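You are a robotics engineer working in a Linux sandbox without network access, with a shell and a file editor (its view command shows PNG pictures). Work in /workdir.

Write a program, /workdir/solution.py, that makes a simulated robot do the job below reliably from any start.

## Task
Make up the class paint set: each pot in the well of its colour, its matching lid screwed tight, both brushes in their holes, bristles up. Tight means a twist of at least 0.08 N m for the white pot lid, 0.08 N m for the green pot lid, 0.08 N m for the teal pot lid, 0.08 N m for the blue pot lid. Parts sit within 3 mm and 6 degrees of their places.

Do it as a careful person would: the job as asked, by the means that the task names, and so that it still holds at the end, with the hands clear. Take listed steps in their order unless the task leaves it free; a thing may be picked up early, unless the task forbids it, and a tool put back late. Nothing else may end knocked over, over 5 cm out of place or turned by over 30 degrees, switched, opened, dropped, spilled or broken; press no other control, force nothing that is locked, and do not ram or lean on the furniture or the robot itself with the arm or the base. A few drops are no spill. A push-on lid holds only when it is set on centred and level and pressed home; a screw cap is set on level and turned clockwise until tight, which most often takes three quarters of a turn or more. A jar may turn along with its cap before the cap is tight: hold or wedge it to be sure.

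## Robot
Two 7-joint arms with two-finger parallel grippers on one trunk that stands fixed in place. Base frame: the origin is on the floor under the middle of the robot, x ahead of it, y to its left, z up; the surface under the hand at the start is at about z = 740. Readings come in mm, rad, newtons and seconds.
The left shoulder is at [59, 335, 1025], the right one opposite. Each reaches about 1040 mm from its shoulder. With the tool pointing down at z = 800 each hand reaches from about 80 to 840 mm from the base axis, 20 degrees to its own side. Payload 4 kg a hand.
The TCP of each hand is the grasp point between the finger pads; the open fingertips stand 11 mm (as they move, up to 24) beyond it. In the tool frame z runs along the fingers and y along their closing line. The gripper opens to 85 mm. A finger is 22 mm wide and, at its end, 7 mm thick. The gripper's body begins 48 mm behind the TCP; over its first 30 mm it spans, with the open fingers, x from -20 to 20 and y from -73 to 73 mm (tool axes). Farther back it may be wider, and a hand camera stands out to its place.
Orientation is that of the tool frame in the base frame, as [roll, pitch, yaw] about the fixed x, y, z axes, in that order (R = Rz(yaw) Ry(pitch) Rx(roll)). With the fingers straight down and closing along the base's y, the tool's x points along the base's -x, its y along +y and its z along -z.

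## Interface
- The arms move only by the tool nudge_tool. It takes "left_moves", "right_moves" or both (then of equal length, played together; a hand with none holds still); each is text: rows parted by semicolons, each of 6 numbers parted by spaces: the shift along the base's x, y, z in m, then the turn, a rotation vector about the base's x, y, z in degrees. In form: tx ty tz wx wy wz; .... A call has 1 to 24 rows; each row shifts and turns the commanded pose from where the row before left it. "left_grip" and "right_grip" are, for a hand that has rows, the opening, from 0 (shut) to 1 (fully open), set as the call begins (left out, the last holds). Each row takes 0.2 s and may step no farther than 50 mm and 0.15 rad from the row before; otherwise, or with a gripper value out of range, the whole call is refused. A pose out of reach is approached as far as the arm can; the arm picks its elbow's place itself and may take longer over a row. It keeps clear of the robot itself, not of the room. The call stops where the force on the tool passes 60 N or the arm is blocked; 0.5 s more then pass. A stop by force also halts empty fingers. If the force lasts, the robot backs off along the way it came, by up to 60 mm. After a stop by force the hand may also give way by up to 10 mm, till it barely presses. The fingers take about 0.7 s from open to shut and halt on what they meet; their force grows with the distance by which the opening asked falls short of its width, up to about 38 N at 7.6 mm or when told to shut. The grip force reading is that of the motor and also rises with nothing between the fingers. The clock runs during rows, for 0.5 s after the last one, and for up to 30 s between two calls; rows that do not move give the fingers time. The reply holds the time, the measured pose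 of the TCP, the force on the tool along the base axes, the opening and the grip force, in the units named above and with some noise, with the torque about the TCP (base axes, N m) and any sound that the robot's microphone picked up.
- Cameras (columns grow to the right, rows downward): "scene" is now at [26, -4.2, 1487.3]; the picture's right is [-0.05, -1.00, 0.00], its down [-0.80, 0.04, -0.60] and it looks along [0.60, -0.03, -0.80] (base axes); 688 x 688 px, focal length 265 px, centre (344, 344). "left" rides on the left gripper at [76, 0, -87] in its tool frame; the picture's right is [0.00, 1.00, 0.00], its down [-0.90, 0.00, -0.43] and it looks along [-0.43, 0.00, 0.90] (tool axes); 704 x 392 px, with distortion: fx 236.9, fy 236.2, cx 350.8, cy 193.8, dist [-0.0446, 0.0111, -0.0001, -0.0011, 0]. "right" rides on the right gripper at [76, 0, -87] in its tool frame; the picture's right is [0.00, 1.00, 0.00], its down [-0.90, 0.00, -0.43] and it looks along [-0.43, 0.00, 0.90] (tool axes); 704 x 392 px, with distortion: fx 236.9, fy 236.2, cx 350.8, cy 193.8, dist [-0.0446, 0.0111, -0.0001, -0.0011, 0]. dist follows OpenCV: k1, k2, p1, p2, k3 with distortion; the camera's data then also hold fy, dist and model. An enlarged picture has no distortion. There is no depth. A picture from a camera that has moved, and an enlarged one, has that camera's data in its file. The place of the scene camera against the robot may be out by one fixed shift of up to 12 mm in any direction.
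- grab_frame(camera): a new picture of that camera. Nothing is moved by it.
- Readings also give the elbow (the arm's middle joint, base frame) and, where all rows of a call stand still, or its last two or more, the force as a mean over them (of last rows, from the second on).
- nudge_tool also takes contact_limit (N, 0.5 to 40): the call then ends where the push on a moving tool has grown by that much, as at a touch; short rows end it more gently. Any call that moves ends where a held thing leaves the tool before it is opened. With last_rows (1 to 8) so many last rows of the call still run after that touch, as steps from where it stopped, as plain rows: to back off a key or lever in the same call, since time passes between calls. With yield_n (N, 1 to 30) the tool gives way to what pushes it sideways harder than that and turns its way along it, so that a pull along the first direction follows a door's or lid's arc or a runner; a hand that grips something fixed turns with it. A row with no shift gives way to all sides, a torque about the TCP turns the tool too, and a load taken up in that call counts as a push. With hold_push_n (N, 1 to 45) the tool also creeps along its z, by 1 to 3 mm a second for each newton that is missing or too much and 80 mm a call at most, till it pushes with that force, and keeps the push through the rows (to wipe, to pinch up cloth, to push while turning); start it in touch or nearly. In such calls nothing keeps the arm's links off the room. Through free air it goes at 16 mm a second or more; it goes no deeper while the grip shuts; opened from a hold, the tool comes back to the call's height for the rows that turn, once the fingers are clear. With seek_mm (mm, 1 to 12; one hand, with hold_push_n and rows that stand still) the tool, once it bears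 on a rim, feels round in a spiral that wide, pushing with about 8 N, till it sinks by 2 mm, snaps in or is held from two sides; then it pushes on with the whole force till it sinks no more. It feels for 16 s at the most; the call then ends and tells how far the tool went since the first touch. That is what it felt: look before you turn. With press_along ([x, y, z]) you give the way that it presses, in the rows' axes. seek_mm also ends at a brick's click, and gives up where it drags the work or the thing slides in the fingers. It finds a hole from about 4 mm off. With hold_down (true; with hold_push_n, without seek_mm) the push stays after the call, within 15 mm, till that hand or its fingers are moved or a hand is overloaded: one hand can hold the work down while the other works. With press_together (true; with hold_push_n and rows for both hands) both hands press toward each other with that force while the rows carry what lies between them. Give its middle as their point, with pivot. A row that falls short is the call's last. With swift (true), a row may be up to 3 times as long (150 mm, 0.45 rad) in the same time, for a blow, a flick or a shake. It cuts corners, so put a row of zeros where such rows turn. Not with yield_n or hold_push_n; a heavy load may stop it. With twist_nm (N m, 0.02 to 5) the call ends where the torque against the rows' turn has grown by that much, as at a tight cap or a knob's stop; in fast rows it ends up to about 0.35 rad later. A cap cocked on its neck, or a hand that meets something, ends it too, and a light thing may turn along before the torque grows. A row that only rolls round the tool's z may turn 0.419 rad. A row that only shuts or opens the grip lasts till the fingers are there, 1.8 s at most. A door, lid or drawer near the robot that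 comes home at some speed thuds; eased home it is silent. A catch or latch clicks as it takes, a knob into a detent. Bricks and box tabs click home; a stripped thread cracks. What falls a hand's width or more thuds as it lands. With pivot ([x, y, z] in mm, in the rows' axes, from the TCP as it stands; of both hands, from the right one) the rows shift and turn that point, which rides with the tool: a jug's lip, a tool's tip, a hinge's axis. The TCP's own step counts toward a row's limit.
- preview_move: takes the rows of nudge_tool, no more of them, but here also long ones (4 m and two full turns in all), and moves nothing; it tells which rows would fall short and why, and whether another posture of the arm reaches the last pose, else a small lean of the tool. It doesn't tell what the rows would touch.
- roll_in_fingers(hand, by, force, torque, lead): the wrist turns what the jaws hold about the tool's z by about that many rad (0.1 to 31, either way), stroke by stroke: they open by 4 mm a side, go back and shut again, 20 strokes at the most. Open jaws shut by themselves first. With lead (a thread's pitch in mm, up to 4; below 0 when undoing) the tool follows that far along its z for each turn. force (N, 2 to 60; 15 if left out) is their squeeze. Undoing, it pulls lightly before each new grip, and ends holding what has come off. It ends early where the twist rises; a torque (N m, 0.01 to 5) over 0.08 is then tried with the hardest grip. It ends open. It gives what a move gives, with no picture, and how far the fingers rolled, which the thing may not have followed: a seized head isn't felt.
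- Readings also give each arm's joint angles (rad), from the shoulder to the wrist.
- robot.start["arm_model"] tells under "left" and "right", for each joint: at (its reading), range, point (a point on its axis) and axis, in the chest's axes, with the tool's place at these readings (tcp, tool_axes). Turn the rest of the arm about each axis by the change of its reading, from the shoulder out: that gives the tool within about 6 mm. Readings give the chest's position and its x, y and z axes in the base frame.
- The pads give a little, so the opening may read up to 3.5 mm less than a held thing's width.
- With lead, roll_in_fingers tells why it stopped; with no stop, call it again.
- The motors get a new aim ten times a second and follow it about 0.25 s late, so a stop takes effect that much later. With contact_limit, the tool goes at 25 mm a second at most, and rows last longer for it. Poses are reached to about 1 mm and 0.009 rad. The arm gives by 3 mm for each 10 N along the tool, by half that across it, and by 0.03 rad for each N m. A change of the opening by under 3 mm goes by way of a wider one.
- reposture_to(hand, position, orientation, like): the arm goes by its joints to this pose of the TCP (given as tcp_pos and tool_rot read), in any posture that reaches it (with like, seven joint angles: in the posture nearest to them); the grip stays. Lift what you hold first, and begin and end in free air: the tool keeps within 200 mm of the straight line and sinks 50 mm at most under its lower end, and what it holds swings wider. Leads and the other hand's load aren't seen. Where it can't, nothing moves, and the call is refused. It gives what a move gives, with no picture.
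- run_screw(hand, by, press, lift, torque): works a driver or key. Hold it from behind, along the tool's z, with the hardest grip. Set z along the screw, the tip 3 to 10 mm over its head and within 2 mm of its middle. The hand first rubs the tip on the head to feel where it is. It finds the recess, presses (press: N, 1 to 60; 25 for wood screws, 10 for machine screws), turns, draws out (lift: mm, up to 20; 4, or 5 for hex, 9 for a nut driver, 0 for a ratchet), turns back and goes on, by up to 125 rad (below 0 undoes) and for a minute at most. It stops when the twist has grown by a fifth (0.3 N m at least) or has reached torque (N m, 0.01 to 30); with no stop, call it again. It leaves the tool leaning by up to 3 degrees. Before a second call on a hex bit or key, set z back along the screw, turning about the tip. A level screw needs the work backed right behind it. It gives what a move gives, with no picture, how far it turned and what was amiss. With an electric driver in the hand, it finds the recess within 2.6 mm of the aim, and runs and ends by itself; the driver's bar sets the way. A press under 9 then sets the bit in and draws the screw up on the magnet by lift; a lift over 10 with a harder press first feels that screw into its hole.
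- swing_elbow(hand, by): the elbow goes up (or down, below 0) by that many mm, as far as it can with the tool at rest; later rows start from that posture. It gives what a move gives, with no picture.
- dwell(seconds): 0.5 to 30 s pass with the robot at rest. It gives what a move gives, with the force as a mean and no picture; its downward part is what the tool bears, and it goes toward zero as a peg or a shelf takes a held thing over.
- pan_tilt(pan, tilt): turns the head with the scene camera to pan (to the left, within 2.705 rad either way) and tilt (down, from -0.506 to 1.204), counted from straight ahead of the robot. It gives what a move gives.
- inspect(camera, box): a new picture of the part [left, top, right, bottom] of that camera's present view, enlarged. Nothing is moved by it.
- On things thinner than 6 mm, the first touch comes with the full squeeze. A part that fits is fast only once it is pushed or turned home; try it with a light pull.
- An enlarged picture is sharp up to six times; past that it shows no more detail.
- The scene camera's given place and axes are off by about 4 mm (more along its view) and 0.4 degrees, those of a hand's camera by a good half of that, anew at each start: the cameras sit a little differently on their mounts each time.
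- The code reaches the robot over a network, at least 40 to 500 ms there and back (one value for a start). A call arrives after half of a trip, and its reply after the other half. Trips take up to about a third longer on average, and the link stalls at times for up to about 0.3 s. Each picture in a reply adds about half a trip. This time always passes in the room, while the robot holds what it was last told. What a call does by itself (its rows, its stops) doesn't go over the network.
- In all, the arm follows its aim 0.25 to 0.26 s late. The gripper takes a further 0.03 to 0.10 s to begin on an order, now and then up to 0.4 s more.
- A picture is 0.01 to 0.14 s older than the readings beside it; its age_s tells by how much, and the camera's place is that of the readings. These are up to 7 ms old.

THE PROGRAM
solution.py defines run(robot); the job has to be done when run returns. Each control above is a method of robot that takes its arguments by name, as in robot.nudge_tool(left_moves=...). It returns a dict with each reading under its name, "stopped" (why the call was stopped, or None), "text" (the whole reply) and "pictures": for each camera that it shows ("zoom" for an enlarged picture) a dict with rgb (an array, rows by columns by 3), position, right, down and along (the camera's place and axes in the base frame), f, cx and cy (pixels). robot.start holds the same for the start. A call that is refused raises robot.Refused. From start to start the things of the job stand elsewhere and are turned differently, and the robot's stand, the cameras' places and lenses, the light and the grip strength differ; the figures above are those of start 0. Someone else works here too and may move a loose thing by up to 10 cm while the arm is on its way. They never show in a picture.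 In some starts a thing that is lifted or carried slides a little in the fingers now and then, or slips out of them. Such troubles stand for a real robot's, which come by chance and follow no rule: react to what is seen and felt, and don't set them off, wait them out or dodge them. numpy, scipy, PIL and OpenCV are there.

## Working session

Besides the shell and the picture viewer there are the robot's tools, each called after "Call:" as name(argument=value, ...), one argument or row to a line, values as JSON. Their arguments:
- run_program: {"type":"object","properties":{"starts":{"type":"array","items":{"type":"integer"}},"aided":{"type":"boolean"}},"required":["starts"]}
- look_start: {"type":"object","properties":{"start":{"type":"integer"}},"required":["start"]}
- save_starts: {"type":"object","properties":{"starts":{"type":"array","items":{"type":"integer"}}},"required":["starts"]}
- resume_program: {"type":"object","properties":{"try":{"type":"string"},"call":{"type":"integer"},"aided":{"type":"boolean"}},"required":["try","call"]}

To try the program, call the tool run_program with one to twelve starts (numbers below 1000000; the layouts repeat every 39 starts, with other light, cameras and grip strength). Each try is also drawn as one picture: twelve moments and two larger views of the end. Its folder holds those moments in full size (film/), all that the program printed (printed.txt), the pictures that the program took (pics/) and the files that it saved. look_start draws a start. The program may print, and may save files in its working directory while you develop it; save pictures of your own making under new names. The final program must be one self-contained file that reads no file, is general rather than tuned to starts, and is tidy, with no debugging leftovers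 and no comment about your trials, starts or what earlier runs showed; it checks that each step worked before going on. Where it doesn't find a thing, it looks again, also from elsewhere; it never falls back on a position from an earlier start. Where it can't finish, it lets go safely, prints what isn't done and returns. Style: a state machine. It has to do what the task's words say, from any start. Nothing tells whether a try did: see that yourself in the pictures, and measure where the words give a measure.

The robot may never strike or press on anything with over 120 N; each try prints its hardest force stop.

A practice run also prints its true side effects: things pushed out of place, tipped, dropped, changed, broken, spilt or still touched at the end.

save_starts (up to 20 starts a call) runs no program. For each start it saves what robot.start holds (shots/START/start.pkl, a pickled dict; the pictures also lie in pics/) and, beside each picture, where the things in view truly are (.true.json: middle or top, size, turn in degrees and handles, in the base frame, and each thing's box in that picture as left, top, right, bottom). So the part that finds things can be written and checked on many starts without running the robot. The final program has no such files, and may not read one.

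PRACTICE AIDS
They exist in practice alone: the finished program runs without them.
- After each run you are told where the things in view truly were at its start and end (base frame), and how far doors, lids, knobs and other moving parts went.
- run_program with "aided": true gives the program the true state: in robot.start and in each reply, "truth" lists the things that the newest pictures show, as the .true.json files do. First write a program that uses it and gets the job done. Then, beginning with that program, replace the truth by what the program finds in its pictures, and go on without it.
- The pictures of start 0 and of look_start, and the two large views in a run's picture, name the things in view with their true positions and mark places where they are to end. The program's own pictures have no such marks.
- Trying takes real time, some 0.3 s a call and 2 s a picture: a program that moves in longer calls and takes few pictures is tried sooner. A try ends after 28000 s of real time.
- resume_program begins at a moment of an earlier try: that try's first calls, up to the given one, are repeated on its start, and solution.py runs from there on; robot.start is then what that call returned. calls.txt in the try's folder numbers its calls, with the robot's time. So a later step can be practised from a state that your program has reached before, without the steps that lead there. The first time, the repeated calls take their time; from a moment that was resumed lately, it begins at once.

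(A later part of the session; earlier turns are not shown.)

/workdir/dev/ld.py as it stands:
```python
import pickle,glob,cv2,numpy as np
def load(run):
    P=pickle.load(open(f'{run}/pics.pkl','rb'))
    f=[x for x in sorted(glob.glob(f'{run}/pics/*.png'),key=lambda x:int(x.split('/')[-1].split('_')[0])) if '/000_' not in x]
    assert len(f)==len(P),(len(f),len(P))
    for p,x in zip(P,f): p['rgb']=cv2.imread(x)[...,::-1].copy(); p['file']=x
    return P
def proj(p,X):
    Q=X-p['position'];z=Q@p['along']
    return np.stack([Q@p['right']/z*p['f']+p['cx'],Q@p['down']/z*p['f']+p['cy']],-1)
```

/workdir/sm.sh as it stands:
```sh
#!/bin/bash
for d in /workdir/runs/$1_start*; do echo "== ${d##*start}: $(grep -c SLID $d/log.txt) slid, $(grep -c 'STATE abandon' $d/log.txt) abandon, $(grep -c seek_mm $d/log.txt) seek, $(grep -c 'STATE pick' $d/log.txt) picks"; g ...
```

Call:
run_program(
  starts=[6,8,9,11,12,15,16,17,18,19,23,24],
  aided=true,
)

```text
start 6: the program ran to its end; ended at 845 s after 567 calls; force stops 0; side effects: none; picture: runs/016_start6/film.png
truly, at the start (base frame, mm): paint pot holder middle [655.0, 53.0, 754.0], turned -88.0 degrees; white enamel pot middle [508.0, 74.0, 766.0], turned -11.0 degrees; green enamel pot middle [760.0, 396.0, 778.0], turned -110.0 degrees; teal enamel pot middle [485.0, 386.0, 758.0], turned -85.0 degrees; blue enamel pot middle [767.0, 162.0, 766.0], turned 3.0 degrees; chubby yellow brush middle [738.0, -245.0, 821.0], turned -90.0 degrees; chubby yellow brush middle [738.0, -175.0, 821.0], turned -90.0 degrees; white pot lid middle [584.0, -341.0, 746.0], turned 9.0 degrees; green pot lid middle [693.0, -271.0, 764.0], turned -66.0 degrees; teal pot lid middle [762.0, -46.0, 746.0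], turned -114.0 degrees; blue pot lid middle [506.0, -62.0, 746.0], turned -125.0 degrees; pot board middle [663.0, 342.0, 746.0], turned -83.0 degrees
truly, at the end (base frame, mm): paint pot holder middle [649.0, 52.0, 754.0], turned -87.0 degrees; white enamel pot middle [632.0, 150.0, 778.0], turned 1.0 degrees; green enamel pot middle [635.0, 84.0, 778.0], turned -179.0 degrees; teal enamel pot middle [639.0, 18.0, 778.0], turned -179.0 degrees; blue enamel pot middle [641.0, -48.0, 778.0], turned 1.0 degrees; chubby yellow brush middle [690.0, 120.0, 827.0], turned -69.0 degrees; chubby yellow brush middle [695.0, -12.0, 827.0], turned -68.0 degrees; white pot lid middle [632.0, 150.0, 801.0], turned 149.0 degrees; green pot lid middle [635.0, 84.0, 801.0], turned 146.0 degrees; teal pot lid middle [639.0, 18.0, 801.0], turned 76.0 degrees; blue pot lid middle [641.0, -48.0, 801.0], turned 52.0 degrees; pot board middle [663.0, 342.0, 746.0], turned -83.0 degrees

start 8: the program ran to its end; ended at 1784 s after 1153 calls; force stops 0; side effects: none; picture: runs/016_start8/film.png
truly, at the start (base frame, mm): paint pot holder middle [475.0, 53.0, 754.0], turned 156.0 degrees; white enamel pot middle [732.0, 95.0, 766.0], turned -35.0 degrees; green enamel pot middle [573.0, 303.0, 778.0], turned 84.0 degrees; teal enamel pot middle [515.0, 401.0, 778.0], turned 48.0 degrees; blue enamel pot middle [752.0, 312.0, 758.0], turned 75.0 degrees; chubby yellow brush middle [693.0, -267.0, 821.0], turned -94.0 degrees; chubby yellow brush middle [698.0, -198.0, 821.0], turned -94.0 degrees; white pot lid middle [682.0, -40.0, 746.0], turned -85.0 degrees; green pot lid middle [651.0, -250.0, 764.0], turned -157.0 degrees; teal pot lid middle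 [752.0, -326.0, 746.0], turned -73.0 degrees; blue pot lid middle [609.0, -319.0, 764.0], turned -172.0 degrees; pot board middle [598.0, 318.0, 746.0], turned -83.0 degrees; lid board middle [615.0, -232.0, 749.0], turned -94.0 degrees
truly, at the end (base frame, mm): paint pot holder middle [475.0, 52.0, 754.0], turned 156.0 degrees; white enamel pot middle [571.0, 23.0, 778.0], turned -116.0 degrees; green enamel pot middle [510.0, 50.0, 778.0], turned 64.0 degrees; teal enamel pot middle [450.0, 77.0, 778.0], turned -26.0 degrees; blue enamel pot middle [390.0, 104.0, 778.0], turned -115.0 degrees; chubby yellow brush middle [408.0, -119.0, 746.0], turned -135.0 degrees; chubby yellow brush middle [518.0, -14.0, 827.0], turned -75.0 degrees; white pot lid middle [571.0, 23.0, 801.0], turned 103.0 degrees; green pot lid middle [510.0, 50.0, 801.0], turned 39.0 degrees; teal pot lid middle [450.0, 77.0, 801.0], turned -112.0 degrees; blue pot lid middle [390.0, 104.0, 801.0], turned 55.0 degrees; pot board middle [598.0, 318.0, 746.0], turned -83.0 degrees; lid board middle [615.0, -232.0, 749.0], turned -94.0 degrees
Not done: yellow brush

start 9: the program ran to its end; ended at 859 s after 559 calls; force stops 0; side effects: none; picture: runs/016_start9/film.png
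truly, at the start (base frame, mm): paint pot holder middle [535.0, -53.0, 754.0], turned -169.0 degrees; white enamel pot middle [733.0, 84.0, 766.0], turned -159.0 degrees; green enamel pot middle [598.0, 58.0, 758.0], turned -9.0 degrees; teal enamel pot middle [629.0, 333.0, 766.0], turned 161.0 degrees; blue enamel pot middle [547.0, 177.0, 778.0], turned 58.0 degrees; chubby yellow brush middle [715.0, -405.0, 821.0], turned -88.0 degrees; chubby yellow brush middle [713.0, -335.0, 821.0], turned -88.0 degrees; white pot lid middle [482.0, -492.0, 746.0], turned -4.0 degrees; green pot lid middle [533.0, -445.0, 764.0], turned -110.0 degrees; teal pot lid middle [738.0, -225.0, 746.0], turned -94.0 degrees; blue pot lid middle [675.0, -286.0, 764.0], turned 171.0 degrees; lid board middle [634.0, -377.0, 749.0], turned -88.0 degrees; pot board middle [600.0, 197.0, 746.0], turned -87.0 degrees; orange t-shirt middle [867.0, -459.0, 781.0], its own corners (two of the hem, then the upper outer ends) [[849.0, -490.0, 745.0], [855.0, -431.0, 746.0], [838.0, -363.0, 745.0], [902.0, -522.0, 745.0]], the middle of its top edge [860.0, -425.0, 802.0], 16% lying open; grey shirt basket middle [863.0, -450.0, 770.0], turned -90.0 degrees; leaflet middle [873.0, -86.0, 873.0], turned -91.0 degrees
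truly, at the end (base frame, mm): paint pot holder middle [535.0, -53.0, 754.0], turned -169.0 degrees; white enamel pot middle [630.0, -21.0, 778.0], turned -170.0 degrees; green enamel pot middle [565.0, -35.0, 778.0], turned 99.0 degrees; teal enamel pot middle [500.0, -48.0, 778.0], turned 100.0 degrees; blue enamel pot middle [435.0, -61.0, 778.0], turned 11.0 degrees; chubby yellow brush middle [480.0, -109.0, 827.0], turned -58.0 degrees; chubby yellow brush middle [608.0, -83.0, 827.0], turned -54.0 degrees; white pot lid middle [630.0, -21.0, 801.0], turned -136.0 degrees; green pot lid middle [565.0, -35.0, 801.0], turned 103.0 degrees; teal pot lid middle [500.0, -48.0, 801.0], turned -51.0 degrees; blue pot lid middle [435.0, -61.0, 801.0], turned 33.0 degrees; lid board middle [634.0, -377.0, 749.0], turned -88.0 degrees; pot board middle [600.0, 197.0, 746.0], turned -87.0 degrees

start 11: the program ran to its end; ended at 776 s after 519 calls; force stops 0; side effects: none; picture: runs/016_start11/film.png
truly, at the start (base frame, mm): paint pot holder middle [648.0, 70.0, 754.0], turned -90.0 degrees; white enamel pot middle [544.0, 108.0, 766.0], turned -120.0 degrees; green enamel pot middle [510.0, 249.0, 766.0], turned 133.0 degrees; teal enamel pot middle [749.0, 390.0, 778.0], turned -169.0 degrees; blue enamel pot middle [763.0, 138.0, 766.0], turned 81.0 degrees; chubby yellow brush middle [737.0, -251.0, 821.0], turned -96.0 degrees; chubby yellow brush middle [745.0, -182.0, 821.0], turned -96.0 degrees; white pot lid middle [775.0, 18.0, 746.0], turned -166.0 degrees; green pot lid middle [575.0, -139.0, 764.0], turned 62.0 degrees; teal pot lid middle [596.0, -240.0, 764.0], turned -128.0 degrees; blue pot lid middle [501.0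, -208.0, 746.0], turned -88.0 degrees; lid board middle [661.0, -213.0, 749.0], turned -96.0 degrees; pot board middle [640.0, 356.0, 746.0], turned -88.0 degrees
truly, at the end (base frame, mm): paint pot holder middle [648.0, 70.0, 754.0], turned -91.0 degrees; white enamel pot middle [636.0, 169.0, 778.0], turned -92.0 degrees; green enamel pot middle [636.0, 103.0, 778.0], turned 178.0 degrees; teal enamel pot middle [635.0, 37.0, 778.0], turned -92.0 degrees; blue enamel pot middle [635.0, -29.0, 778.0], turned -2.0 degrees; chubby yellow brush middle [692.0, 136.0, 827.0], turned -70.0 degrees; chubby yellow brush middle [691.0, 4.0, 827.0], turned -61.0 degrees; white pot lid middle [636.0, 169.0, 801.0], turned 14.0 degrees; green pot lid middle [636.0, 103.0, 801.0], turned -90.0 degrees; teal pot lid middle [635.0, 37.0, 801.0], turned 63.0 degrees; blue pot lid middle [635.0, -29.0, 801.0], turned 103.0 degrees; pot board middle [640.0, 356.0, 746.0], turned -88.0 degrees

start 12: the program ran to its end; ended at 983 s after 637 calls; force stops 0; side effects: none; picture: runs/016_start12/film.png
truly, at the start (base frame, mm): paint pot holder middle [492.0, 61.0, 754.0], turned -135.0 degrees; white enamel pot middle [502.0, 198.0, 758.0], turned 167.0 degrees; green enamel pot middle [712.0, 69.0, 766.0], turned 35.0 degrees; teal enamel pot middle [692.0, 318.0, 778.0], turned -99.0 degrees; blue enamel pot middle [526.0, 484.0, 766.0], turned -24.0 degrees; chubby yellow brush middle [686.0, -266.0, 821.0], turned -96.0 degrees; chubby yellow brush middle [693.0, -197.0, 821.0], turned -96.0 degrees; white pot lid middle [711.0, -337.0, 756.0], turned 47.0 degrees; green pot lid middle [447.0, -161.0, 746.0], turned 35.0 degrees; teal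 pot lid middle [534.0, -348.0, 746.0], turned 40.0 degrees; blue pot lid middle [626.0, -322.0, 764.0], turned -50.0 degrees; lid board middle [609.0, -229.0, 749.0], turned -96.0 degrees; pot board middle [608.0, 355.0, 746.0], turned -90.0 degrees; leaflet middle [870.0, 72.0, 873.0], turned -91.0 degrees; orange t-shirt middle [867.0, -308.0, 781.0], its own corners (two of the hem, then the upper outer ends) [[849.0, -340.0, 745.0], [856.0, -280.0, 746.0], [838.0, -212.0, 745.0], [902.0, -372.0, 745.0]], the middle of its top edge [860.0, -275.0, 802.0], 16% lying open
truly, at the end (base frame, mm): paint pot holder middle [491.0, 61.0, 754.0], turned -135.0 degrees; white enamel pot middle [502.0, 198.0, 758.0], turned 167.0 degrees; green enamel pot middle [506.0, 93.0, 778.0], turned 43.0 degrees; teal enamel pot middle [459.0, 47.0, 778.0], turned -47.0 degrees; blue enamel pot middle [413.0, 0.0, 778.0], turned -46.0 degrees; chubby yellow brush middle [569.0, 77.0, 827.0], turned -74.0 degrees; chubby yellow brush middle [475.0, -16.0, 827.0], turned -82.0 degrees; white pot lid middle [711.0, -337.0, 756.0], turned 47.0 degrees; green pot lid middle [506.0, 93.0, 801.0], turned -128.0 degrees; teal pot lid middle [459.0, 47.0, 801.0], turned -164.0 degrees; blue pot lid middle [413.0, 0.0, 801.0], turned 174.0 degrees; pot board middle [609.0, 356.0, 746.0], turned -90.0 degrees; lid board middle [609.0, -229.0, 749.0], turned -96.0 degrees
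Not done: white pot
Not done: white lid

start 15: the program ran to its end; ended at 898 s after 582 calls; force stops 0; side effects: none; picture: runs/016_start15/film.png
truly, at the start (base frame, mm): paint pot holder middle [604.0, 71.0, 754.0], turned 16.0 degrees; white enamel pot middle [620.0, 424.0, 778.0], turned -42.0 degrees; green enamel pot middle [664.0, 249.0, 778.0], turned 91.0 degrees; teal enamel pot middle [504.0, 313.0, 766.0], turned 33.0 degrees; blue enamel pot middle [587.0, 355.0, 778.0], turned -37.0 degrees; chubby yellow brush middle [720.0, -247.0, 821.0], turned -84.0 degrees; chubby yellow brush middle [712.0, -177.0, 821.0], turned -84.0 degrees; white pot lid middle [561.0, -188.0, 764.0], turned 87.0 degrees; green pot lid middle [633.0, -281.0, 764.0], turned -50.0 degrees; teal pot lid middle [516.0, -141.0, 756.0], turned 99.0 degrees; blue pot lid middle [706.0, -358.0, 746.0], turned -17.0 degrees; lid board middle [637.0, -226.0, 749.0], turned -84.0 degrees; pot board middle [671.0, 347.0, 746.0], turned -98.0 degrees
truly, at the end (base frame, mm): paint pot holder middle [604.0, 71.0, 754.0], turned 16.0 degrees; white enamel pot middle [512.0, 32.0, 778.0], turned -76.0 degrees; green enamel pot middle [575.0, 50.0, 778.0], turned 104.0 degrees; teal enamel pot middle [639.0, 68.0, 778.0], turned 14.0 degrees; blue enamel pot middle [702.0, 86.0, 778.0], turned 14.0 degrees; chubby yellow brush middle [655.0, 131.0, 827.0], turned -45.0 degrees; chubby yellow brush middle [528.0, 95.0, 827.0], turned -16.0 degrees; white pot lid middle [512.0, 32.0, 801.0], turned -72.0 degrees; green pot lid middle [575.0, 50.0, 801.0], turned 159.0 degrees; teal pot lid middle [639.0, 68.0, 801.0], turned -165.0 degrees;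 blue pot lid middle [702.0, 86.0, 801.0], turned -151.0 degrees; pot board middle [671.0, 347.0, 746.0], turned -98.0 degrees; lid board middle [637.0, -226.0, 749.0], turned -84.0 degrees

start 16: the program ran to its end; ended at 923 s after 576 calls; force stops 0; side effects: none; picture: runs/016_start16/film.png
truly, at the start (base frame, mm): paint pot holder middle [522.0, -85.0, 754.0], turned -45.0 degrees; white enamel pot middle [608.0, 239.0, 778.0], turned 87.0 degrees; green enamel pot middle [572.0, 336.0, 766.0], turned 0.0 degrees; teal enamel pot middle [690.0, 326.0, 766.0], turned -132.0 degrees; blue enamel pot middle [745.0, 110.0, 778.0], turned -168.0 degrees; chubby yellow brush middle [738.0, -395.0, 821.0], turned -90.0 degrees; chubby yellow brush middle [738.0, -325.0, 821.0], turned -90.0 degrees; white pot lid middle [575.0, -315.0, 764.0], turned -123.0 degrees; green pot lid middle [527.0, -493.0, 746.0], turned -31.0 degrees; teal pot lid middle [773.0, -457.0, 757.0], turned 51.0 degrees; blue pot lid middle [596.0, -406.0, 764.0], turned 96.0 degrees; pot board middle [634.0, 195.0, 746.0], turned -88.0 degrees; lid board middle [658.0, -365.0, 749.0], turned -90.0 degrees; leaflet middle [888.0, -107.0, 873.0], turned -91.0 degrees
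truly, at the end (base frame, mm): paint pot holder middle [521.0, -86.0, 754.0], turned -44.0 degrees; white enamel pot middle [442.0, -26.0, 778.0], turned 44.0 degrees; green enamel pot middle [489.0, -72.0, 778.0], turned 134.0 degrees; teal enamel pot middle [536.0, -118.0, 778.0], turned -136.0 degrees; blue enamel pot middle [583.0, -164.0, 778.0], turned 134.0 degrees; chubby yellow brush middle [598.0, -102.0, 827.0], turned -55.0 degrees; chubby yellow brush middle [504.0, -9.0, 827.0], turned -52.0 degrees; white pot lid middle [442.0, -26.0, 801.0], turned 93.0 degrees; green pot lid middle [489.0, -72.0, 801.0], turned -174.0 degrees; teal pot lid middle [536.0, -118.0, 801.0], turned -61.0 degrees; blue pot lid middle [583.0, -164.0, 801.0], turned -56.0 degrees; lid board middle [658.0, -365.0, 749.0], turned -90.0 degrees

start 17: the program ran to its end; ended at 1065 s after 674 calls; force stops 0; side effects: none; picture: runs/016_start17/film.png
truly, at the start (base frame, mm): paint pot holder middle [505.0, 95.0, 754.0], turned 15.0 degrees; white enamel pot middle [453.0, 342.0, 758.0], turned -5.0 degrees; green enamel pot middle [564.0, 336.0, 778.0], turned -146.0 degrees; teal enamel pot middle [580.0, 425.0, 778.0], turned -92.0 degrees; blue enamel pot middle [677.0, 478.0, 778.0], turned 71.0 degrees; chubby yellow brush middle [688.0, -195.0, 821.0], turned -90.0 degrees; chubby yellow brush middle [688.0, -125.0, 821.0], turned -90.0 degrees; white pot lid middle [531.0, -136.0, 764.0], turned 36.0 degrees; green pot lid middle [622.0, -229.0, 764.0], turned 40.0 degrees; teal pot lid middle [693.0, -38.0, 746.0], turned 10.0 degrees; blue pot lid middle [567.0, -305.0, 746.0], turned -120.0 degrees; lid board middle [608.0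, -165.0, 749.0], turned -90.0 degrees; pot board middle [608.0, 405.0, 746.0], turned -90.0 degrees; leaflet middle [859.0, 115.0, 873.0], turned -86.0 degrees; orange t-shirt middle [867.0, -259.0, 781.0], its own corners (two of the hem, then the upper outer ends) [[849.0, -290.0, 745.0], [855.0, -231.0, 746.0], [838.0, -163.0, 745.0], [902.0, -322.0, 745.0]], the middle of its top edge [860.0, -225.0, 802.0], 16% lying open; grey shirt basket middle [863.0, -250.0, 770.0], turned -90.0 degrees
truly, at the end (base frame, mm): paint pot holder middle [505.0, 95.0, 754.0], turned 15.0 degrees; white enamel pot middle [413.0, 57.0, 778.0], turned -167.0 degrees; green enamel pot middle [477.0, 74.0, 778.0], turned 104.0 degrees; teal enamel pot middle [540.0, 92.0, 778.0], turned -76.0 degrees; blue enamel pot middle [604.0, 109.0, 778.0], turned 104.0 degrees; chubby yellow brush middle [431.0, 119.0, 827.0], turned -57.0 degrees; chubby yellow brush middle [557.0, 155.0, 827.0], turned -60.0 degrees; white pot lid middle [413.0, 57.0, 801.0], turned -120.0 degrees; green pot lid middle [477.0, 74.0, 801.0], turned -86.0 degrees; teal pot lid middle [540.0, 92.0, 801.0], turned 171.0 degrees; blue pot lid middle [604.0, 109.0, 801.0], turned -87.0 degrees; pot board middle [608.0, 405.0, 746.0], turned -90.0 degrees

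start 18: the program ran to its end; ended at 912 s after 530 calls; force stops 0; side effects: none; picture: runs/016_start18/film.png
truly, at the start (base frame, mm): paint pot holder middle [612.0, 25.0, 754.0], turned 8.0 degrees; white enamel pot middle [737.0, 334.0, 778.0], turned -95.0 degrees; green enamel pot middle [562.0, 265.0, 758.0], turned 38.0 degrees; teal enamel pot middle [816.0, 158.0, 766.0], turned 162.0 degrees; blue enamel pot middle [571.0, 434.0, 766.0], turned 171.0 degrees; chubby yellow brush middle [777.0, -294.0, 821.0], turned -79.0 degrees; chubby yellow brush middle [764.0, -225.0, 821.0], turned -79.0 degrees; white pot lid middle [658.0, -199.0, 764.0], turned 71.0 degrees; green pot lid middle [598.0, -232.0, 764.0], turned 99.0 degrees; teal pot lid middle [742.0, -156.0, 756.0], turned 97.0 degrees; blue pot lid middle [634.0, -413.0, 746.0], turned 172.0 degrees; lid board middle [693.0, -279.0, 749.0], turned -79.0 degrees
truly, at the end (base frame, mm): paint pot holder middle [612.0, 24.0, 754.0], turned 7.0 degrees; white enamel pot middle [516.0, 0.0, 778.0], turned -85.0 degrees; green enamel pot middle [581.0, 8.0, 778.0], turned 6.0 degrees; teal enamel pot middle [647.0, 17.0, 778.0], turned -174.0 degrees; blue enamel pot middle [712.0, 25.0, 778.0], turned -175.0 degrees; chubby yellow brush middle [672.0, 77.0, 827.0], turned -25.0 degrees; chubby yellow brush middle [541.0, 60.0, 827.0], turned -47.0 degrees; white pot lid middle [516.0, 0.0, 801.0], turned -83.0 degrees; green pot lid middle [581.0, 8.0, 801.0], turned -55.0 degrees; teal pot lid middle [647.0, 17.0, 801.0], turned -142.0 degrees; blue pot lid middle [712.0, 25.0, 801.0], turned 97.0 degrees; pot board middle [707.0, 352.0, 746.0], turned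 -87.0 degrees; lid board middle [693.0, -279.0, 749.0], turned -79.0 degrees

start 19: the program ran to its end; ended at 993 s after 580 calls; force stops 0; side effects: none; picture: runs/016_start19/film.png
truly, at the start (base frame, mm): paint pot holder middle [669.0, 22.0, 754.0], turned -108.0 degrees; white enamel pot middle [691.0, 219.0, 778.0], turned -176.0 degrees; green enamel pot middle [779.0, 472.0, 758.0], turned -116.0 degrees; teal enamel pot middle [615.0, 276.0, 778.0], turned -63.0 degrees; blue enamel pot middle [649.0, 462.0, 758.0], turned 165.0 degrees; chubby yellow brush middle [733.0, -316.0, 821.0], turned -88.0 degrees; chubby yellow brush middle [731.0, -246.0, 821.0], turned -88.0 degrees; white pot lid middle [508.0, 11.0, 746.0], turned 62.0 degrees; green pot lid middle [637.0, -332.0, 764.0], turned -131.0 degrees; teal pot lid middle [521.0, -72.0, 746.0], turned 89.0 degrees; blue pot lid middle [523.0, -300.0, 746.0], turned -132.0 degrees; pot board middle [674.0, 312.0, 746.0], turned -85.0 degrees
truly, at the end (base frame, mm): paint pot holder middle [669.0, 22.0, 754.0], turned -108.0 degrees; white enamel pot middle [688.0, 120.0, 778.0], turned 160.0 degrees; green enamel pot middle [668.0, 57.0, 778.0], turned 70.0 degrees; teal enamel pot middle [648.0, -5.0, 778.0], turned -108.0 degrees; blue enamel pot middle [627.0, -68.0, 778.0], turned 160.0 degrees; chubby yellow brush middle [690.0, -54.0, 827.0], turned -53.0 degrees; chubby yellow brush middle [731.0, 71.0, 827.0], turned -64.0 degrees; white pot lid middle [688.0, 120.0, 801.0], turned -95.0 degrees; green pot lid middle [668.0, 57.0, 801.0], turned 67.0 degrees; teal pot lid middle [648.0, -5.0, 801.0], turned -94.0 degrees; blue pot lid middle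 [627.0, -68.0, 801.0], turned 70.0 degrees; lid board middle [652.0, -289.0, 749.0], turned -88.0 degrees; pot board middle [674.0, 312.0, 746.0], turned -85.0 degrees

start 23: the program ran to its end; ended at 1180 s after 810 calls; force stops 0; side effects: none; picture: runs/016_start23/film.png
truly, at the start (base frame, mm): paint pot holder middle [649.0, 25.0, 754.0], turned -72.0 degrees; white enamel pot middle [496.0, 116.0, 766.0], turned -64.0 degrees; green enamel pot middle [447.0, 392.0, 758.0], turned -102.0 degrees; teal enamel pot middle [604.0, 395.0, 778.0], turned -88.0 degrees; blue enamel pot middle [720.0, 450.0, 758.0], turned 152.0 degrees; chubby yellow brush middle [658.0, -297.0, 821.0], turned -96.0 degrees; chubby yellow brush middle [665.0, -227.0, 821.0], turned -96.0 degrees; white pot lid middle [463.0, -347.0, 756.0], turned 152.0 degrees; green pot lid middle [568.0, -287.0, 764.0], turned -44.0 degrees; teal pot lid middle [443.0, -59.0, 746.0], turned -25.0 degrees; blue pot lid middle [628.0, -409.0, 746.0], turned -131.0 degrees; lid board middle [582.0, -258.0, 749.0], turned -96.0 degrees; pot board middle [608.0, 305.0, 746.0], turned -90.0 degrees; leaflet middle [870.0, 47.0, 873.0], turned -90.0 degrees
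truly, at the end (base frame, mm): paint pot holder middle [648.0, 25.0, 754.0], turned -72.0 degrees; white enamel pot middle [607.0, 116.0, 778.0], turned 16.0 degrees; green enamel pot middle [627.0, 53.0, 778.0], turned -163.0 degrees; teal enamel pot middle [647.0, -10.0, 778.0], turned -163.0 degrees; blue enamel pot middle [667.0, -73.0, 778.0], turned -164.0 degrees; chubby yellow brush middle [711.0, -25.0, 827.0], turned -61.0 degrees; chubby yellow brush middle [652.0, -220.0, 820.0], turned -100.0 degrees; white pot lid middle [607.0, 116.0, 801.0], turned 149.0 degrees; green pot lid middle [627.0, 53.0, 801.0], turned 145.0 degrees; teal pot lid middle [647.0, -10.0, 801.0], turned 173.0 degrees; blue pot lid middle [667.0, -73.0, 801.0], turned -37.0 degrees; pot board middle [608.0, 305.0, 746.0], turned -90.0 degrees; lid board middle [582.0, -258.0, 749.0], turned -96.0 degrees
Not done: yellow brush

start 24: the program ran to its end; ended at 982 s after 616 calls; force stops 0; side effects: none; picture: runs/016_start24/film.png
truly, at the start (base frame, mm): paint pot holder middle [592.0, 12.0, 754.0], turned -79.0 degrees; white enamel pot middle [450.0, 41.0, 766.0], turned -8.0 degrees; green enamel pot middle [649.0, 177.0, 758.0], turned -97.0 degrees; teal enamel pot middle [493.0, 429.0, 766.0], turned -45.0 degrees; blue enamel pot middle [624.0, 437.0, 766.0], turned 138.0 degrees; chubby yellow brush middle [704.0, -323.0, 821.0], turned -92.0 degrees; chubby yellow brush middle [706.0, -253.0, 821.0], turned -92.0 degrees; white pot lid middle [706.0, -369.0, 764.0], turned -34.0 degrees; green pot lid middle [719.0, -112.0, 746.0], turned 2.0 degrees; teal pot lid middle [460.0, -265.0, 746.0], turned -76.0 degrees; blue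 pot lid middle [580.0, -431.0, 746.0], turned -27.0 degrees; pot board middle [608.0, 306.0, 746.0], turned -90.0 degrees; lid board middle [625.0, -289.0, 749.0], turned -92.0 degrees
truly, at the end (base frame, mm): paint pot holder middle [590.0, 12.0, 754.0], turned -80.0 degrees; white enamel pot middle [561.0, 107.0, 778.0], turned 8.0 degrees; green enamel pot middle [573.0, 42.0, 778.0], turned -82.0 degrees; teal enamel pot middle [584.0, -23.0, 778.0], turned -81.0 degrees; blue enamel pot middle [596.0, -88.0, 778.0], turned 8.0 degrees; chubby yellow brush middle [621.0, 85.0, 827.0], turned -58.0 degrees; chubby yellow brush middle [645.0, -45.0, 827.0], turned -79.0 degrees; white pot lid middle [561.0, 107.0, 801.0], turned 142.0 degrees; green pot lid middle [573.0, 42.0, 801.0], turned -179.0 degrees; teal pot lid middle [584.0, -23.0, 801.0], turned 112.0 degrees; blue pot lid middle [596.0, -88.0, 801.0], turned -170.0 degrees; pot board middle [608.0, 306.0, 746.0], turned -90.0 degrees; lid board middle [625.0, -289.0, 749.0], turned -92.0 degrees
```

```bash
cd /workdir && rm -rf /tmp/src_016 && cp -r src /tmp/src_016 && ./sm.sh 016
```

```text
== 11: 0 slid, 0 abandon, 0 seek, 10 picks
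== 12: 3 slid, 0 abandon, 0 seek, 12 picks
 1 carry, blue pot: the held thing left the tool
 1 carry, teal pot: the held thing left the tool
 2 measure, white pot: it is not where it seemed to be
 1 pick, teal pot: it has moved
 1 pick, white pot: no grip clears the things round it
 2 search, white pot: it is nowhere to be seen
== 15: 1 slid, 0 abandon, 1 seek, 12 picks
 1 carry, white pot: the held thing left the tool
== 16: 0 slid, 0 abandon, 2 seek, 12 picks
 1 carry, green pot: the held thing left the tool
 1 pick, blue pot: it has moved
== 17: 9 slid, 1 abandon, 0 seek, 14 picks
 1 carry, blue lid: there is no room to put it down
 1 carry, blue pot: it is not in the fingers
 1 carry, white pot: the held thing left the tool
 1 measure, yellow brush: it is not where it seemed to be
== 18: 0 slid, 0 abandon, 0 seek, 10 picks
== 19: 0 slid, 0 abandon, 0 seek, 12 picks
== 23: 1 slid, 0 abandon, 0 seek, 13 picks
 15 measure, yellow brush: it is not where it seemed to be
 1 pick, blue lid: it has moved
== 24: 0 slid, 0 abandon, 1 seek, 12 picks
== 6: 1 slid, 0 abandon, 1 seek, 11 picks
== 8: 0 slid, 0 abandon, 2 seek, 29 picks
 1 carry, white pot: it is not in the fingers
 1 carry, white pot: the held thing left the tool
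 1 pick, teal lid: no grip clears the things round it
== 9: 1 slid, 0 abandon, 0 seek, 11 picks
```

```bash
cd /workdir && grep -E "STATE|measured|PRINT|found|in hand|approach|holder seen" runs/016_start8/log.txt | awk '/brush/&&/STATE measure/{f=1} f' | sed -E 's/ +/ /g' | cut -c1-150 | head -70
```

```text
 650.3 STATE measure yellow brush pic 120
 658.3 measured yellow brush [ 693.47 -266.97 822.09] [-0. -0. 1.]
 658.3 STATE pick yellow brush pic 122
 668.8 approach fix [-0.41 -0.39 -0. ] err [-0.2 -0.5 0.9 0.1 -0.2 -0. ] tool z [ 0.73 -0.23 -0.64] w 11.5
 671.6 STATE carry yellow brush pic 123
 671.6 in hand [-0. -0.1 -0. 0. -0.4 0. ]
 678.4 STATE put_down yellow brush pic 125
 678.4 in hand [-0.2 -0.5 0. 0. 0.1 0.1]
 682.8 STATE release yellow brush pic 127
 686.3 STATE survey yellow brush pic 127
 694.6 STATE measure white lid pic 130
 703.6 measured white lid [682.7 -40.73 745.63] [-0.06 0.06 1. ]
 703.6 STATE pick white lid pic 132
 711.1 approach fix [-0.42 0.74 -0. ] err [ 0. -0.8 -0.7 0.1 0. -0. ] tool z [-0. 0. -1.] w 34
 713.7 STATE carry white lid pic 133
 713.7 in hand [-0.3 -0. -0.1 -0. 0.6 0. ]
 717.2 STATE insert white lid pic 135
 717.2 in hand [-0.1 -0. 0. 0. 0.4 0. ]
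 717.2 holder seen [ 0.3 0.2 0.6 0. -0. -0. ] target [571.09 23.17 825.94] tool z [-0.01 -0. -1. ]
 722.2 STATE release white lid pic 138
 725.0 STATE measure white lid pic 138
 731.0 measured white lid [570.83 22.17 805.67] [0.01 0. 1. ]
 731.0 STATE screw white lid pic 140
 740.4 approach fix [-0.23 0.54 -0. ] err [ 0.3 1.2 1.6 0. -0.1 0.3] tool z [ 0. 0. -1.] w 34
 781.2 #501 r nudge {'twist_nm': 0.14} [570.4 22.9 821.7] F [-0.1 -0.5 0.1] Mz -0.02 op 33.7 7.7 q [ 0.5 0.9 -0.2 1.1 0.2 1.1 -0.2] stopped in row 13 
 785.1 #503 r nudge {'twist_nm': 0.2} [570.5 23.3 821.7] F [ 0. -0.7 -0.3] Mz 0.05 op 33.7 20.6 q [ 0.5 0.9 -0.2 1.1 0.2 1.1 -0.3] stopped in row 8 (r
 787.9 STATE check_lid white lid pic 141
 793.9 measured white lid [570.71 23.2 800.74] [-0.01 -0. 1. ]
 793.9 STATE survey white lid pic 143
 801.4 STATE measure teal lid pic 146
 809.4 measured teal lid [ 752.16 -326.17 746.32] [ 0.02 -0. -1. ]
 809.4 STATE pick teal lid pic 148
 819.4 approach fix [-0.59 -0. -0. ] err [ 0. 1.2 -0.7 -0. 0.1 -0.2] tool z [ 0.77 0.02 -0.64] w 34
 822.0 STATE carry teal lid pic 149
 822.0 in hand [ 0.5 0.1 0.4 0. -0.2 0. ]
 830.2 STATE put_down teal lid pic 151
 830.2 in hand [ 0.3 -0. 0.1 0. -0.4 0. ]
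 833.8 STATE release teal lid pic 153
 836.6 STATE survey teal lid pic 153
 846.5 STATE measure teal lid pic 156
 854.4 measured teal lid [411.08 -98.91 756.55] [ 0.71 -0.7 0.01]
 854.4 STATE pick teal lid pic 158
 864.2 approach fix [-0.08 0.36 -0. ] err [-1.7 -0.9 0.5 0.1 0. -0.2] tool z [-0.46 0.45 -0.77] w 34
 866.8 STATE carry teal lid pic 159
 866.8 in hand [-0.2 -0.1 -0.2 0. -0.1 0. ]
 873.1 STATE insert teal lid pic 161
 873.1 in hand [-0.2 0.2 -0.2 0. -0. 0. ]
 873.1 holder seen [-0.2 -0.3 0.3 -0. -0. -0.1] target [436.81 75.25 821.56] tool z [ 0.76 0.08 -0.64]
 895.5 STATE release teal lid pic 164
 898.7 STATE measure teal lid pic 164
 912.2 measured teal lid [450.44 77.4 805.01] [ 0.01 -0. 1. ]
 912.2 STATE screw teal lid pic 166
 920.9 approach fix [-0.1 -0.05 0. ] err [-0.7 -1.3 0.2 -0.2 0.1 -0. ] tool z [ 0. 0. -1.] w 34
 962.1 #602 r nudge {'twist_nm': 0.14} [450.6 77.3 821.3] F [0.4 0.3 0.5] Mz 0.02 op 33.5 7.3 q [ 0.6 0.9 -0.3 1.4 0.3 1. -0.6] stopped in row 14 (rig
 965.3 #604 r nudge {'twist_nm': 0.2} [450.8 77.1 821.3] F [0.1 0.6 0. ] Mz 0.07 op 33.5 20.3 q [ 0.6 0.8 -0.3 1.4 0.3 1. -0.7] stopped in row 6 (righ
 968.1 STATE check_lid teal lid pic 167
 974.1 measured teal lid [450.26 76.95 801.14] [-0. -0. 1.]
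 974.1 STATE survey teal lid pic 169
 981.5 STATE measure yellow brush pic 172
 989.6 measured yellow brush [ 698.35 -197.17 821.78] [ 0. -0. 1.]
 989.6 STATE pick yellow brush pic 174
 998.2 approach fix [-0.2 -0.06 -0. ] err [ 1.1 -1.4 0.5 0.2 -0.1 0.1] tool z [-0. 0. -1.] w 11.5
1000.8 STATE carry yellow brush pic 175
1000.8 in hand [ 0.1 -0.1 -0.1 0.4 0.5 -0. ]
1006.5 STATE insert yellow brush pic 177
1006.5 in hand [ 0.3 -0.1 -0.1 0.4 0.3 0. ]
1006.5 holder seen [-0.4 -0.2 0.1 -0. -0. -0.1] target [517.87 -14.44 863.53] tool z [ 0. -0.01 -1. ]
1013.5 STATE release yellow brush pic 180
1016.9 STATE survey yellow brush pic 180
1023.9 STATE measure yellow brush pic 183
```

```bash
cd /workdir && grep -E "white pot|holder \[" runs/016_start12/log.txt | sed -E 's/ +/ /g' | cut -c1-170 | uniq -f1 | head -40; echo; grep -E "STATE|measured|PRINT|found|in hand|approach|holder seen" runs/016_start23/log.txt | grep -E "brush" | sed -E 's/ +/ /g' | cut -c1-150 | head -30
```

```text
 59.3 holder [491.18 60.82 754. ] [array([-1.63, 4.05, 7.94, 0.15, -0.4 , -0.06]), array([-0.15, 2.16, 1.01, 0.22, -0.17, 0.1 ]), array([ 0.38, 0.5 , -0.32, -0.09, -0.14,
 69.2 missing white pot
 111.5 found white pot [500.15 196.93 760. ] [-0.18 -0.98 -0.04] [37.32 0.47 0.6 ]
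 334.8 STATE measure white pot pic 70
 342.5 PRINT measure, white pot: it is not where it seemed to be
 342.5 STATE recover white pot pic 72
 342.5 STATE survey white pot pic 72
 349.0 missing white pot
 349.0 STATE search white pot pic 75
 355.6 missing white pot
 419.8 PRINT search, white pot: it is nowhere to be seen
 419.8 STATE recover white pot pic 85
 419.8 STATE survey white pot pic 85
 427.5 missing white pot
 427.5 STATE search white pot pic 88
 434.1 missing white pot
 494.6 PRINT search, white pot: it is nowhere to be seen
 494.6 STATE recover white pot pic 98
 494.6 STATE survey white pot pic 98
 501.9 missing white pot
 501.9 STATE search white pot pic 101
 509.0 missing white pot
 514.7 found white pot [500.7 198.29 758. ] [-0.22 -0.97 -0.03] [20.69 0.47 0.36]
 514.7 STATE measure white pot pic 103
 523.0 PRINT measure, white pot: it is not where it seemed to be
 523.0 STATE recover white pot pic 105
 523.0 STATE survey white pot pic 105
 529.4 missing white pot
 529.4 STATE search white pot pic 108
 535.6 missing white pot
 554.2 found white pot [500.71 196.79 758. ] [-0.23 -0.97 0.03] [22.6 0.51 0.32]
 554.2 STATE measure white pot pic 112
 562.7 measured white pot [501.28 197.27 758.55] [-0.22 -0.98 0.01]
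 562.7 STATE pick white pot pic 114
 562.7 PRINT pick, white pot: no grip clears the things round it
 562.7 STATE recover white pot pic 114
 562.7 STATE survey white pot pic 114
 982.7 PRINT Not done: white pot

 69.1 found yellow brush [ 658.8 -297.22 821. ] [-0.01 0.01 1. ] [62.17 0.91 0.9 ]
 69.1 found yellow brush [ 726.93 -249.28 776.35] [ 0.93 -0.33 0.17] [67.39 0.73 0.7 ]
 888.8 STATE measure yellow brush pic 160
 896.3 measured yellow brush [ 657.88 -296.31 821.39] [ 0. -0.01 1. ]
 896.3 STATE pick yellow brush pic 162
 907.1 STATE carry yellow brush pic 163
 912.4 STATE insert yellow brush pic 165
 919.5 STATE release yellow brush pic 168
 922.8 STATE survey yellow brush pic 168
 929.5 STATE measure yellow brush pic 171
 937.1 PRINT measure, yellow brush: it is not where it seemed to be
 937.1 STATE recover yellow brush pic 173
 937.1 STATE survey yellow brush pic 173
 944.3 found yellow brush [ 643.49 -217.28 821. ] [-0.07 0.07 0.99] [34.42 0.63 0.73]
 944.3 STATE measure yellow brush pic 176
 954.7 PRINT measure, yellow brush: it is not where it seemed to be
 954.7 STATE recover yellow brush pic 178
 954.7 STATE survey yellow brush pic 178
 961.9 found yellow brush [ 651.02 -219.48 821. ] [-0.19 0.11 0.98] [44.3 0.83 0.9 ]
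 961.9 STATE measure yellow brush pic 181
 972.4 PRINT measure, yellow brush: it is not where it seemed to be
 972.4 STATE recover yellow brush pic 183
 972.4 STATE survey yellow brush pic 183
 978.6 found yellow brush [ 723.08 -244.61 756.96] [ 0.94 -0.29 -0.19] [36.33 0.59 0.5 ]
 978.6 STATE measure yellow brush pic 186
 988.8 PRINT measure, yellow brush: it is not where it seemed to be
 988.8 STATE recover yellow brush pic 188
 988.8 STATE survey yellow brush pic 188
 995.9 found yellow brush [ 723.02 -244.7 756.96] [ 0.94 -0.29 -0.18] [40.14 0.59 0.67]
 995.9 STATE measure yellow brush pic 191
```

```bash
cd /workdir && cat dev/show.py dev/rv.py dev/tc.py | head -90; python dev/show.py 016_start12 70 71 112 113 && cp v/a.png v/b.png; python dev/show.py 016_start23 171 172 176 177
```

```text
# show.py run i j k ... : raw pictures on a sheet
exec(open('dev/rv.py').read())
r=Run(sys.argv[1]);ims=[]
for i in map(int,sys.argv[2:]):
    im=cv2.imread(r.f[i]);im=cv2.resize(im,None,fx=300/im.shape[0],fy=300/im.shape[0],interpolation=cv2.INTER_AREA)
    cv2.putText(im,f"{i} {r.P[i]['state']} {r.P[i]['t']:.0f}",(5,18),0,.6,(0,0,255),2);ims.append(im)
sheet(ims,min(3,len(ims)))
exec(open('dev/tc.py').read().split("if __name")[0])
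import types
SH={s.name:s for s in (POT,LID,BRUSH,HOLDER,POT_BOARD,LID_BOARD)}
class Run:
    def __init__(s,name):
        s.dir=f'runs/{name}';s.P=pickle.load(open(f'{s.dir}/pics.pkl','rb'))
        f=[x for x in sorted(glob.glob(f'{s.dir}/pics/*.png'),key=lambda x:int(x.split('/')[-1].split('_')[0])) if '/000_' not in x]
        assert len(f)==len(s.P),(len(f),len(s.P))
        s.f=f;import json
        st={'pictures':{}}
        for n in ('scene','left','right'):
            st['pictures'][n]=dict(json.load(open(f'{s.dir}/pics/000_{n}.json')),rgb=cv2.imread(f'{s.dir}/pics/000_{n}.png')[...,::-1])
        s.C={n:Camera(types.SimpleNamespace(start=st),n) for n in st['pictures']}
    def view(s,i,tool=False):
        p=dict(s.P[i],rgb=cv2.imread(s.f[i])[...,::-1])
        for c,e in zip(s.C.values(),p['errors']): c.error=e
        v=View.of(s.C[p['cam']],p)
        if p['cam']!='scene':
            v.mount[:3,3]=(p['tool']@HAND_CAMERA)[:3,3];v.blinds=tool_solids(p['opening'])[:9]
            if tool: v.mount=inverse(p['tool'])@v.mount
            else: v.blinds=[b.at(p['tool']) for b in v.blinds]
        return v
    def things(s,i): return [Thing(SH[n],p,c) for n,c,p in s.P[i]['things']]
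    def inhand(s): return [i for i,p in enumerate(s.P[:-1]) if p['grip'] is not None and p['cam']!='scene' and s.P[i+1]['cam']=='scene' and s.P[i+1]['state']==p['state']]

def true_of(p,near):
    col,sh=p['key'].split()
    c=[t for t in p['truth'] if kind(t['name'])==(SH[sh],col)]
    if not c: return None
    t=min(c,key=lambda t:norm(np.array(t['centre'])-near))
    return t if norm(np.array(t['centre'])-near)<60 else None
import sys;sys.path.insert(0,'dev')
from ld import load
import pickle,time,os
import glob
for f in sorted(glob.glob('src/*.py')): exec(compile(open(f).read(),f,'exec'))
np.set_printoptions(precision=2,suppress=True,linewidth=200)
ALL=[7,10,14,20,21,27,29,31,34,35,36]
def setup(s,cache=True):
    P=load(f'runs/009_start{s}');st=pickle.load(open(f'shots/{s}/start.pkl','rb'))
    import types
    C={n:Camera(types.SimpleNamespace(start=st),n) for n in ['scene','left','right']}
    for p in P:
        if p['cam']!='scene': p['position']=outward(p['tool'],np.array([76,0,-87.]))
    T=list({(t['name'],tuple(t['centre'])):t for p in P for t in p['truth']}.values())
    V=[View.of(C[p['cam']],p) for p in P if p['tag'] in('survey','holder')]
    m=mosaic([V[1],V[0],V[2]])
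    fn=f'dev/cal{s}.pkl'
    if cache and os.path.exists(fn):
        poses,errs=pickle.load(open(fn,'rb'))
        for c,e in zip(C.values(),errs): c.error=e
        return P,C,[Thing(sh,p) for sh,p in zip((HOLDER,POT_BOARD,LID_BOARD),poses)],m,T
    g=lambda n,sh:[Thing(sh,frame(t['centre'],turn(UP*np.radians(t['yaw'])))) for t in T if n in t['name']][0]
    tr=[g('holder',HOLDER),g('pot board',POT_BOARD),g('lid board',LID_BOARD)]
    t=time.time()
    cs=grid(range(400,780,4),range(-520,520,4),[0])
    h=find_slab(HOLDER,m,cs[abs(cs[:,1])<300])
    th=[h,find_slab(POT_BOARD,m,cs[cs[:,1]>h.centre[1]+100]),find_slab(LID_BOARD,m,cs[cs[:,1]<h.centre[1]-100])]
    t1=time.time()-t
    HV=[v.around(h.centre,190) for v in V[3:]]
    h2=find_slab(HOLDER,HV[1],h.centre+grid(range(-32,33,2),range(-32,33,2),[0]),h.pose[None,:3,:3])
    ch=h2.pose@inverse(h.pose)
    for x in th: x.pose=ch@x.pose
    e=inverse(m.mount)@ch@m.mount;C['scene'].error=np.r_[e[:3,3],turn_between(np.eye(4),e)]
    refine(th,[m]+HV,slack=SLIDING,reaches=(8,5,3,1.5,1.2,1.2),cameras=list(C.values()))
    print(s,*[(a.pose-b.pose)[:2,3].round(1) for a,b in zip(th,tr)],np.degrees(turn_between(tr[0].pose,th[0].pose))[2].round(2),*[(c.error*[1,1,1,57,57,57]).round(1) for c in C.values()],np.array([evidence(x,[m]).edges for x in th]),round(min(evidence(th[0],[v]).edges for v in HV),2),round(t1),round(time.time()-t))
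    pickle.dump(([x.pose for x in th],[c.error for c in C.values()]),open(fn,'wb'))
    return P,C,th,m,T
def draw(v,things,gain=130,k=1):
    im=cv2.resize(np.clip(v.rgb*gain,0,255).astype(np.uint8)[...,::-1],None,fx=k,fy=k,interpolation=cv2.INTER_CUBIC)
    for t in things:
        p=match_edges(t,v,[],1)[0]
        for q in np.rint((v.project(p)+.5)*k-.5).astype(int): cv2.circle(im,tuple(map(int,q)),1 if k>1 else 0,(0,0,255),-1)
    return im
def sheet(ims,n,name='v/a.png'):
    h=max(i.shape[0] for i in ims);w=max(i.shape[1] for i in ims)
    ims=[np.pad(i,((0,h-i.shape[0]),(0,w-i.shape[1]),(0,0))) for i in ims]
    ims+=[ims[0]*0]*(-len(ims)%n)
    cv2.imwrite(name,np.vstack([np.hstack(ims[i:i+n]) for i in range(0,len(ims),n)]))
def kind(n): return (POT if 'enamel' in n else LID if 'pot lid' in n else BRUSH if 'brush' in n else None),('yellow' if 'brush' in n else n.split()[0])
if __name__=='__main__':
    for s in ALL: setup(s,False)
```

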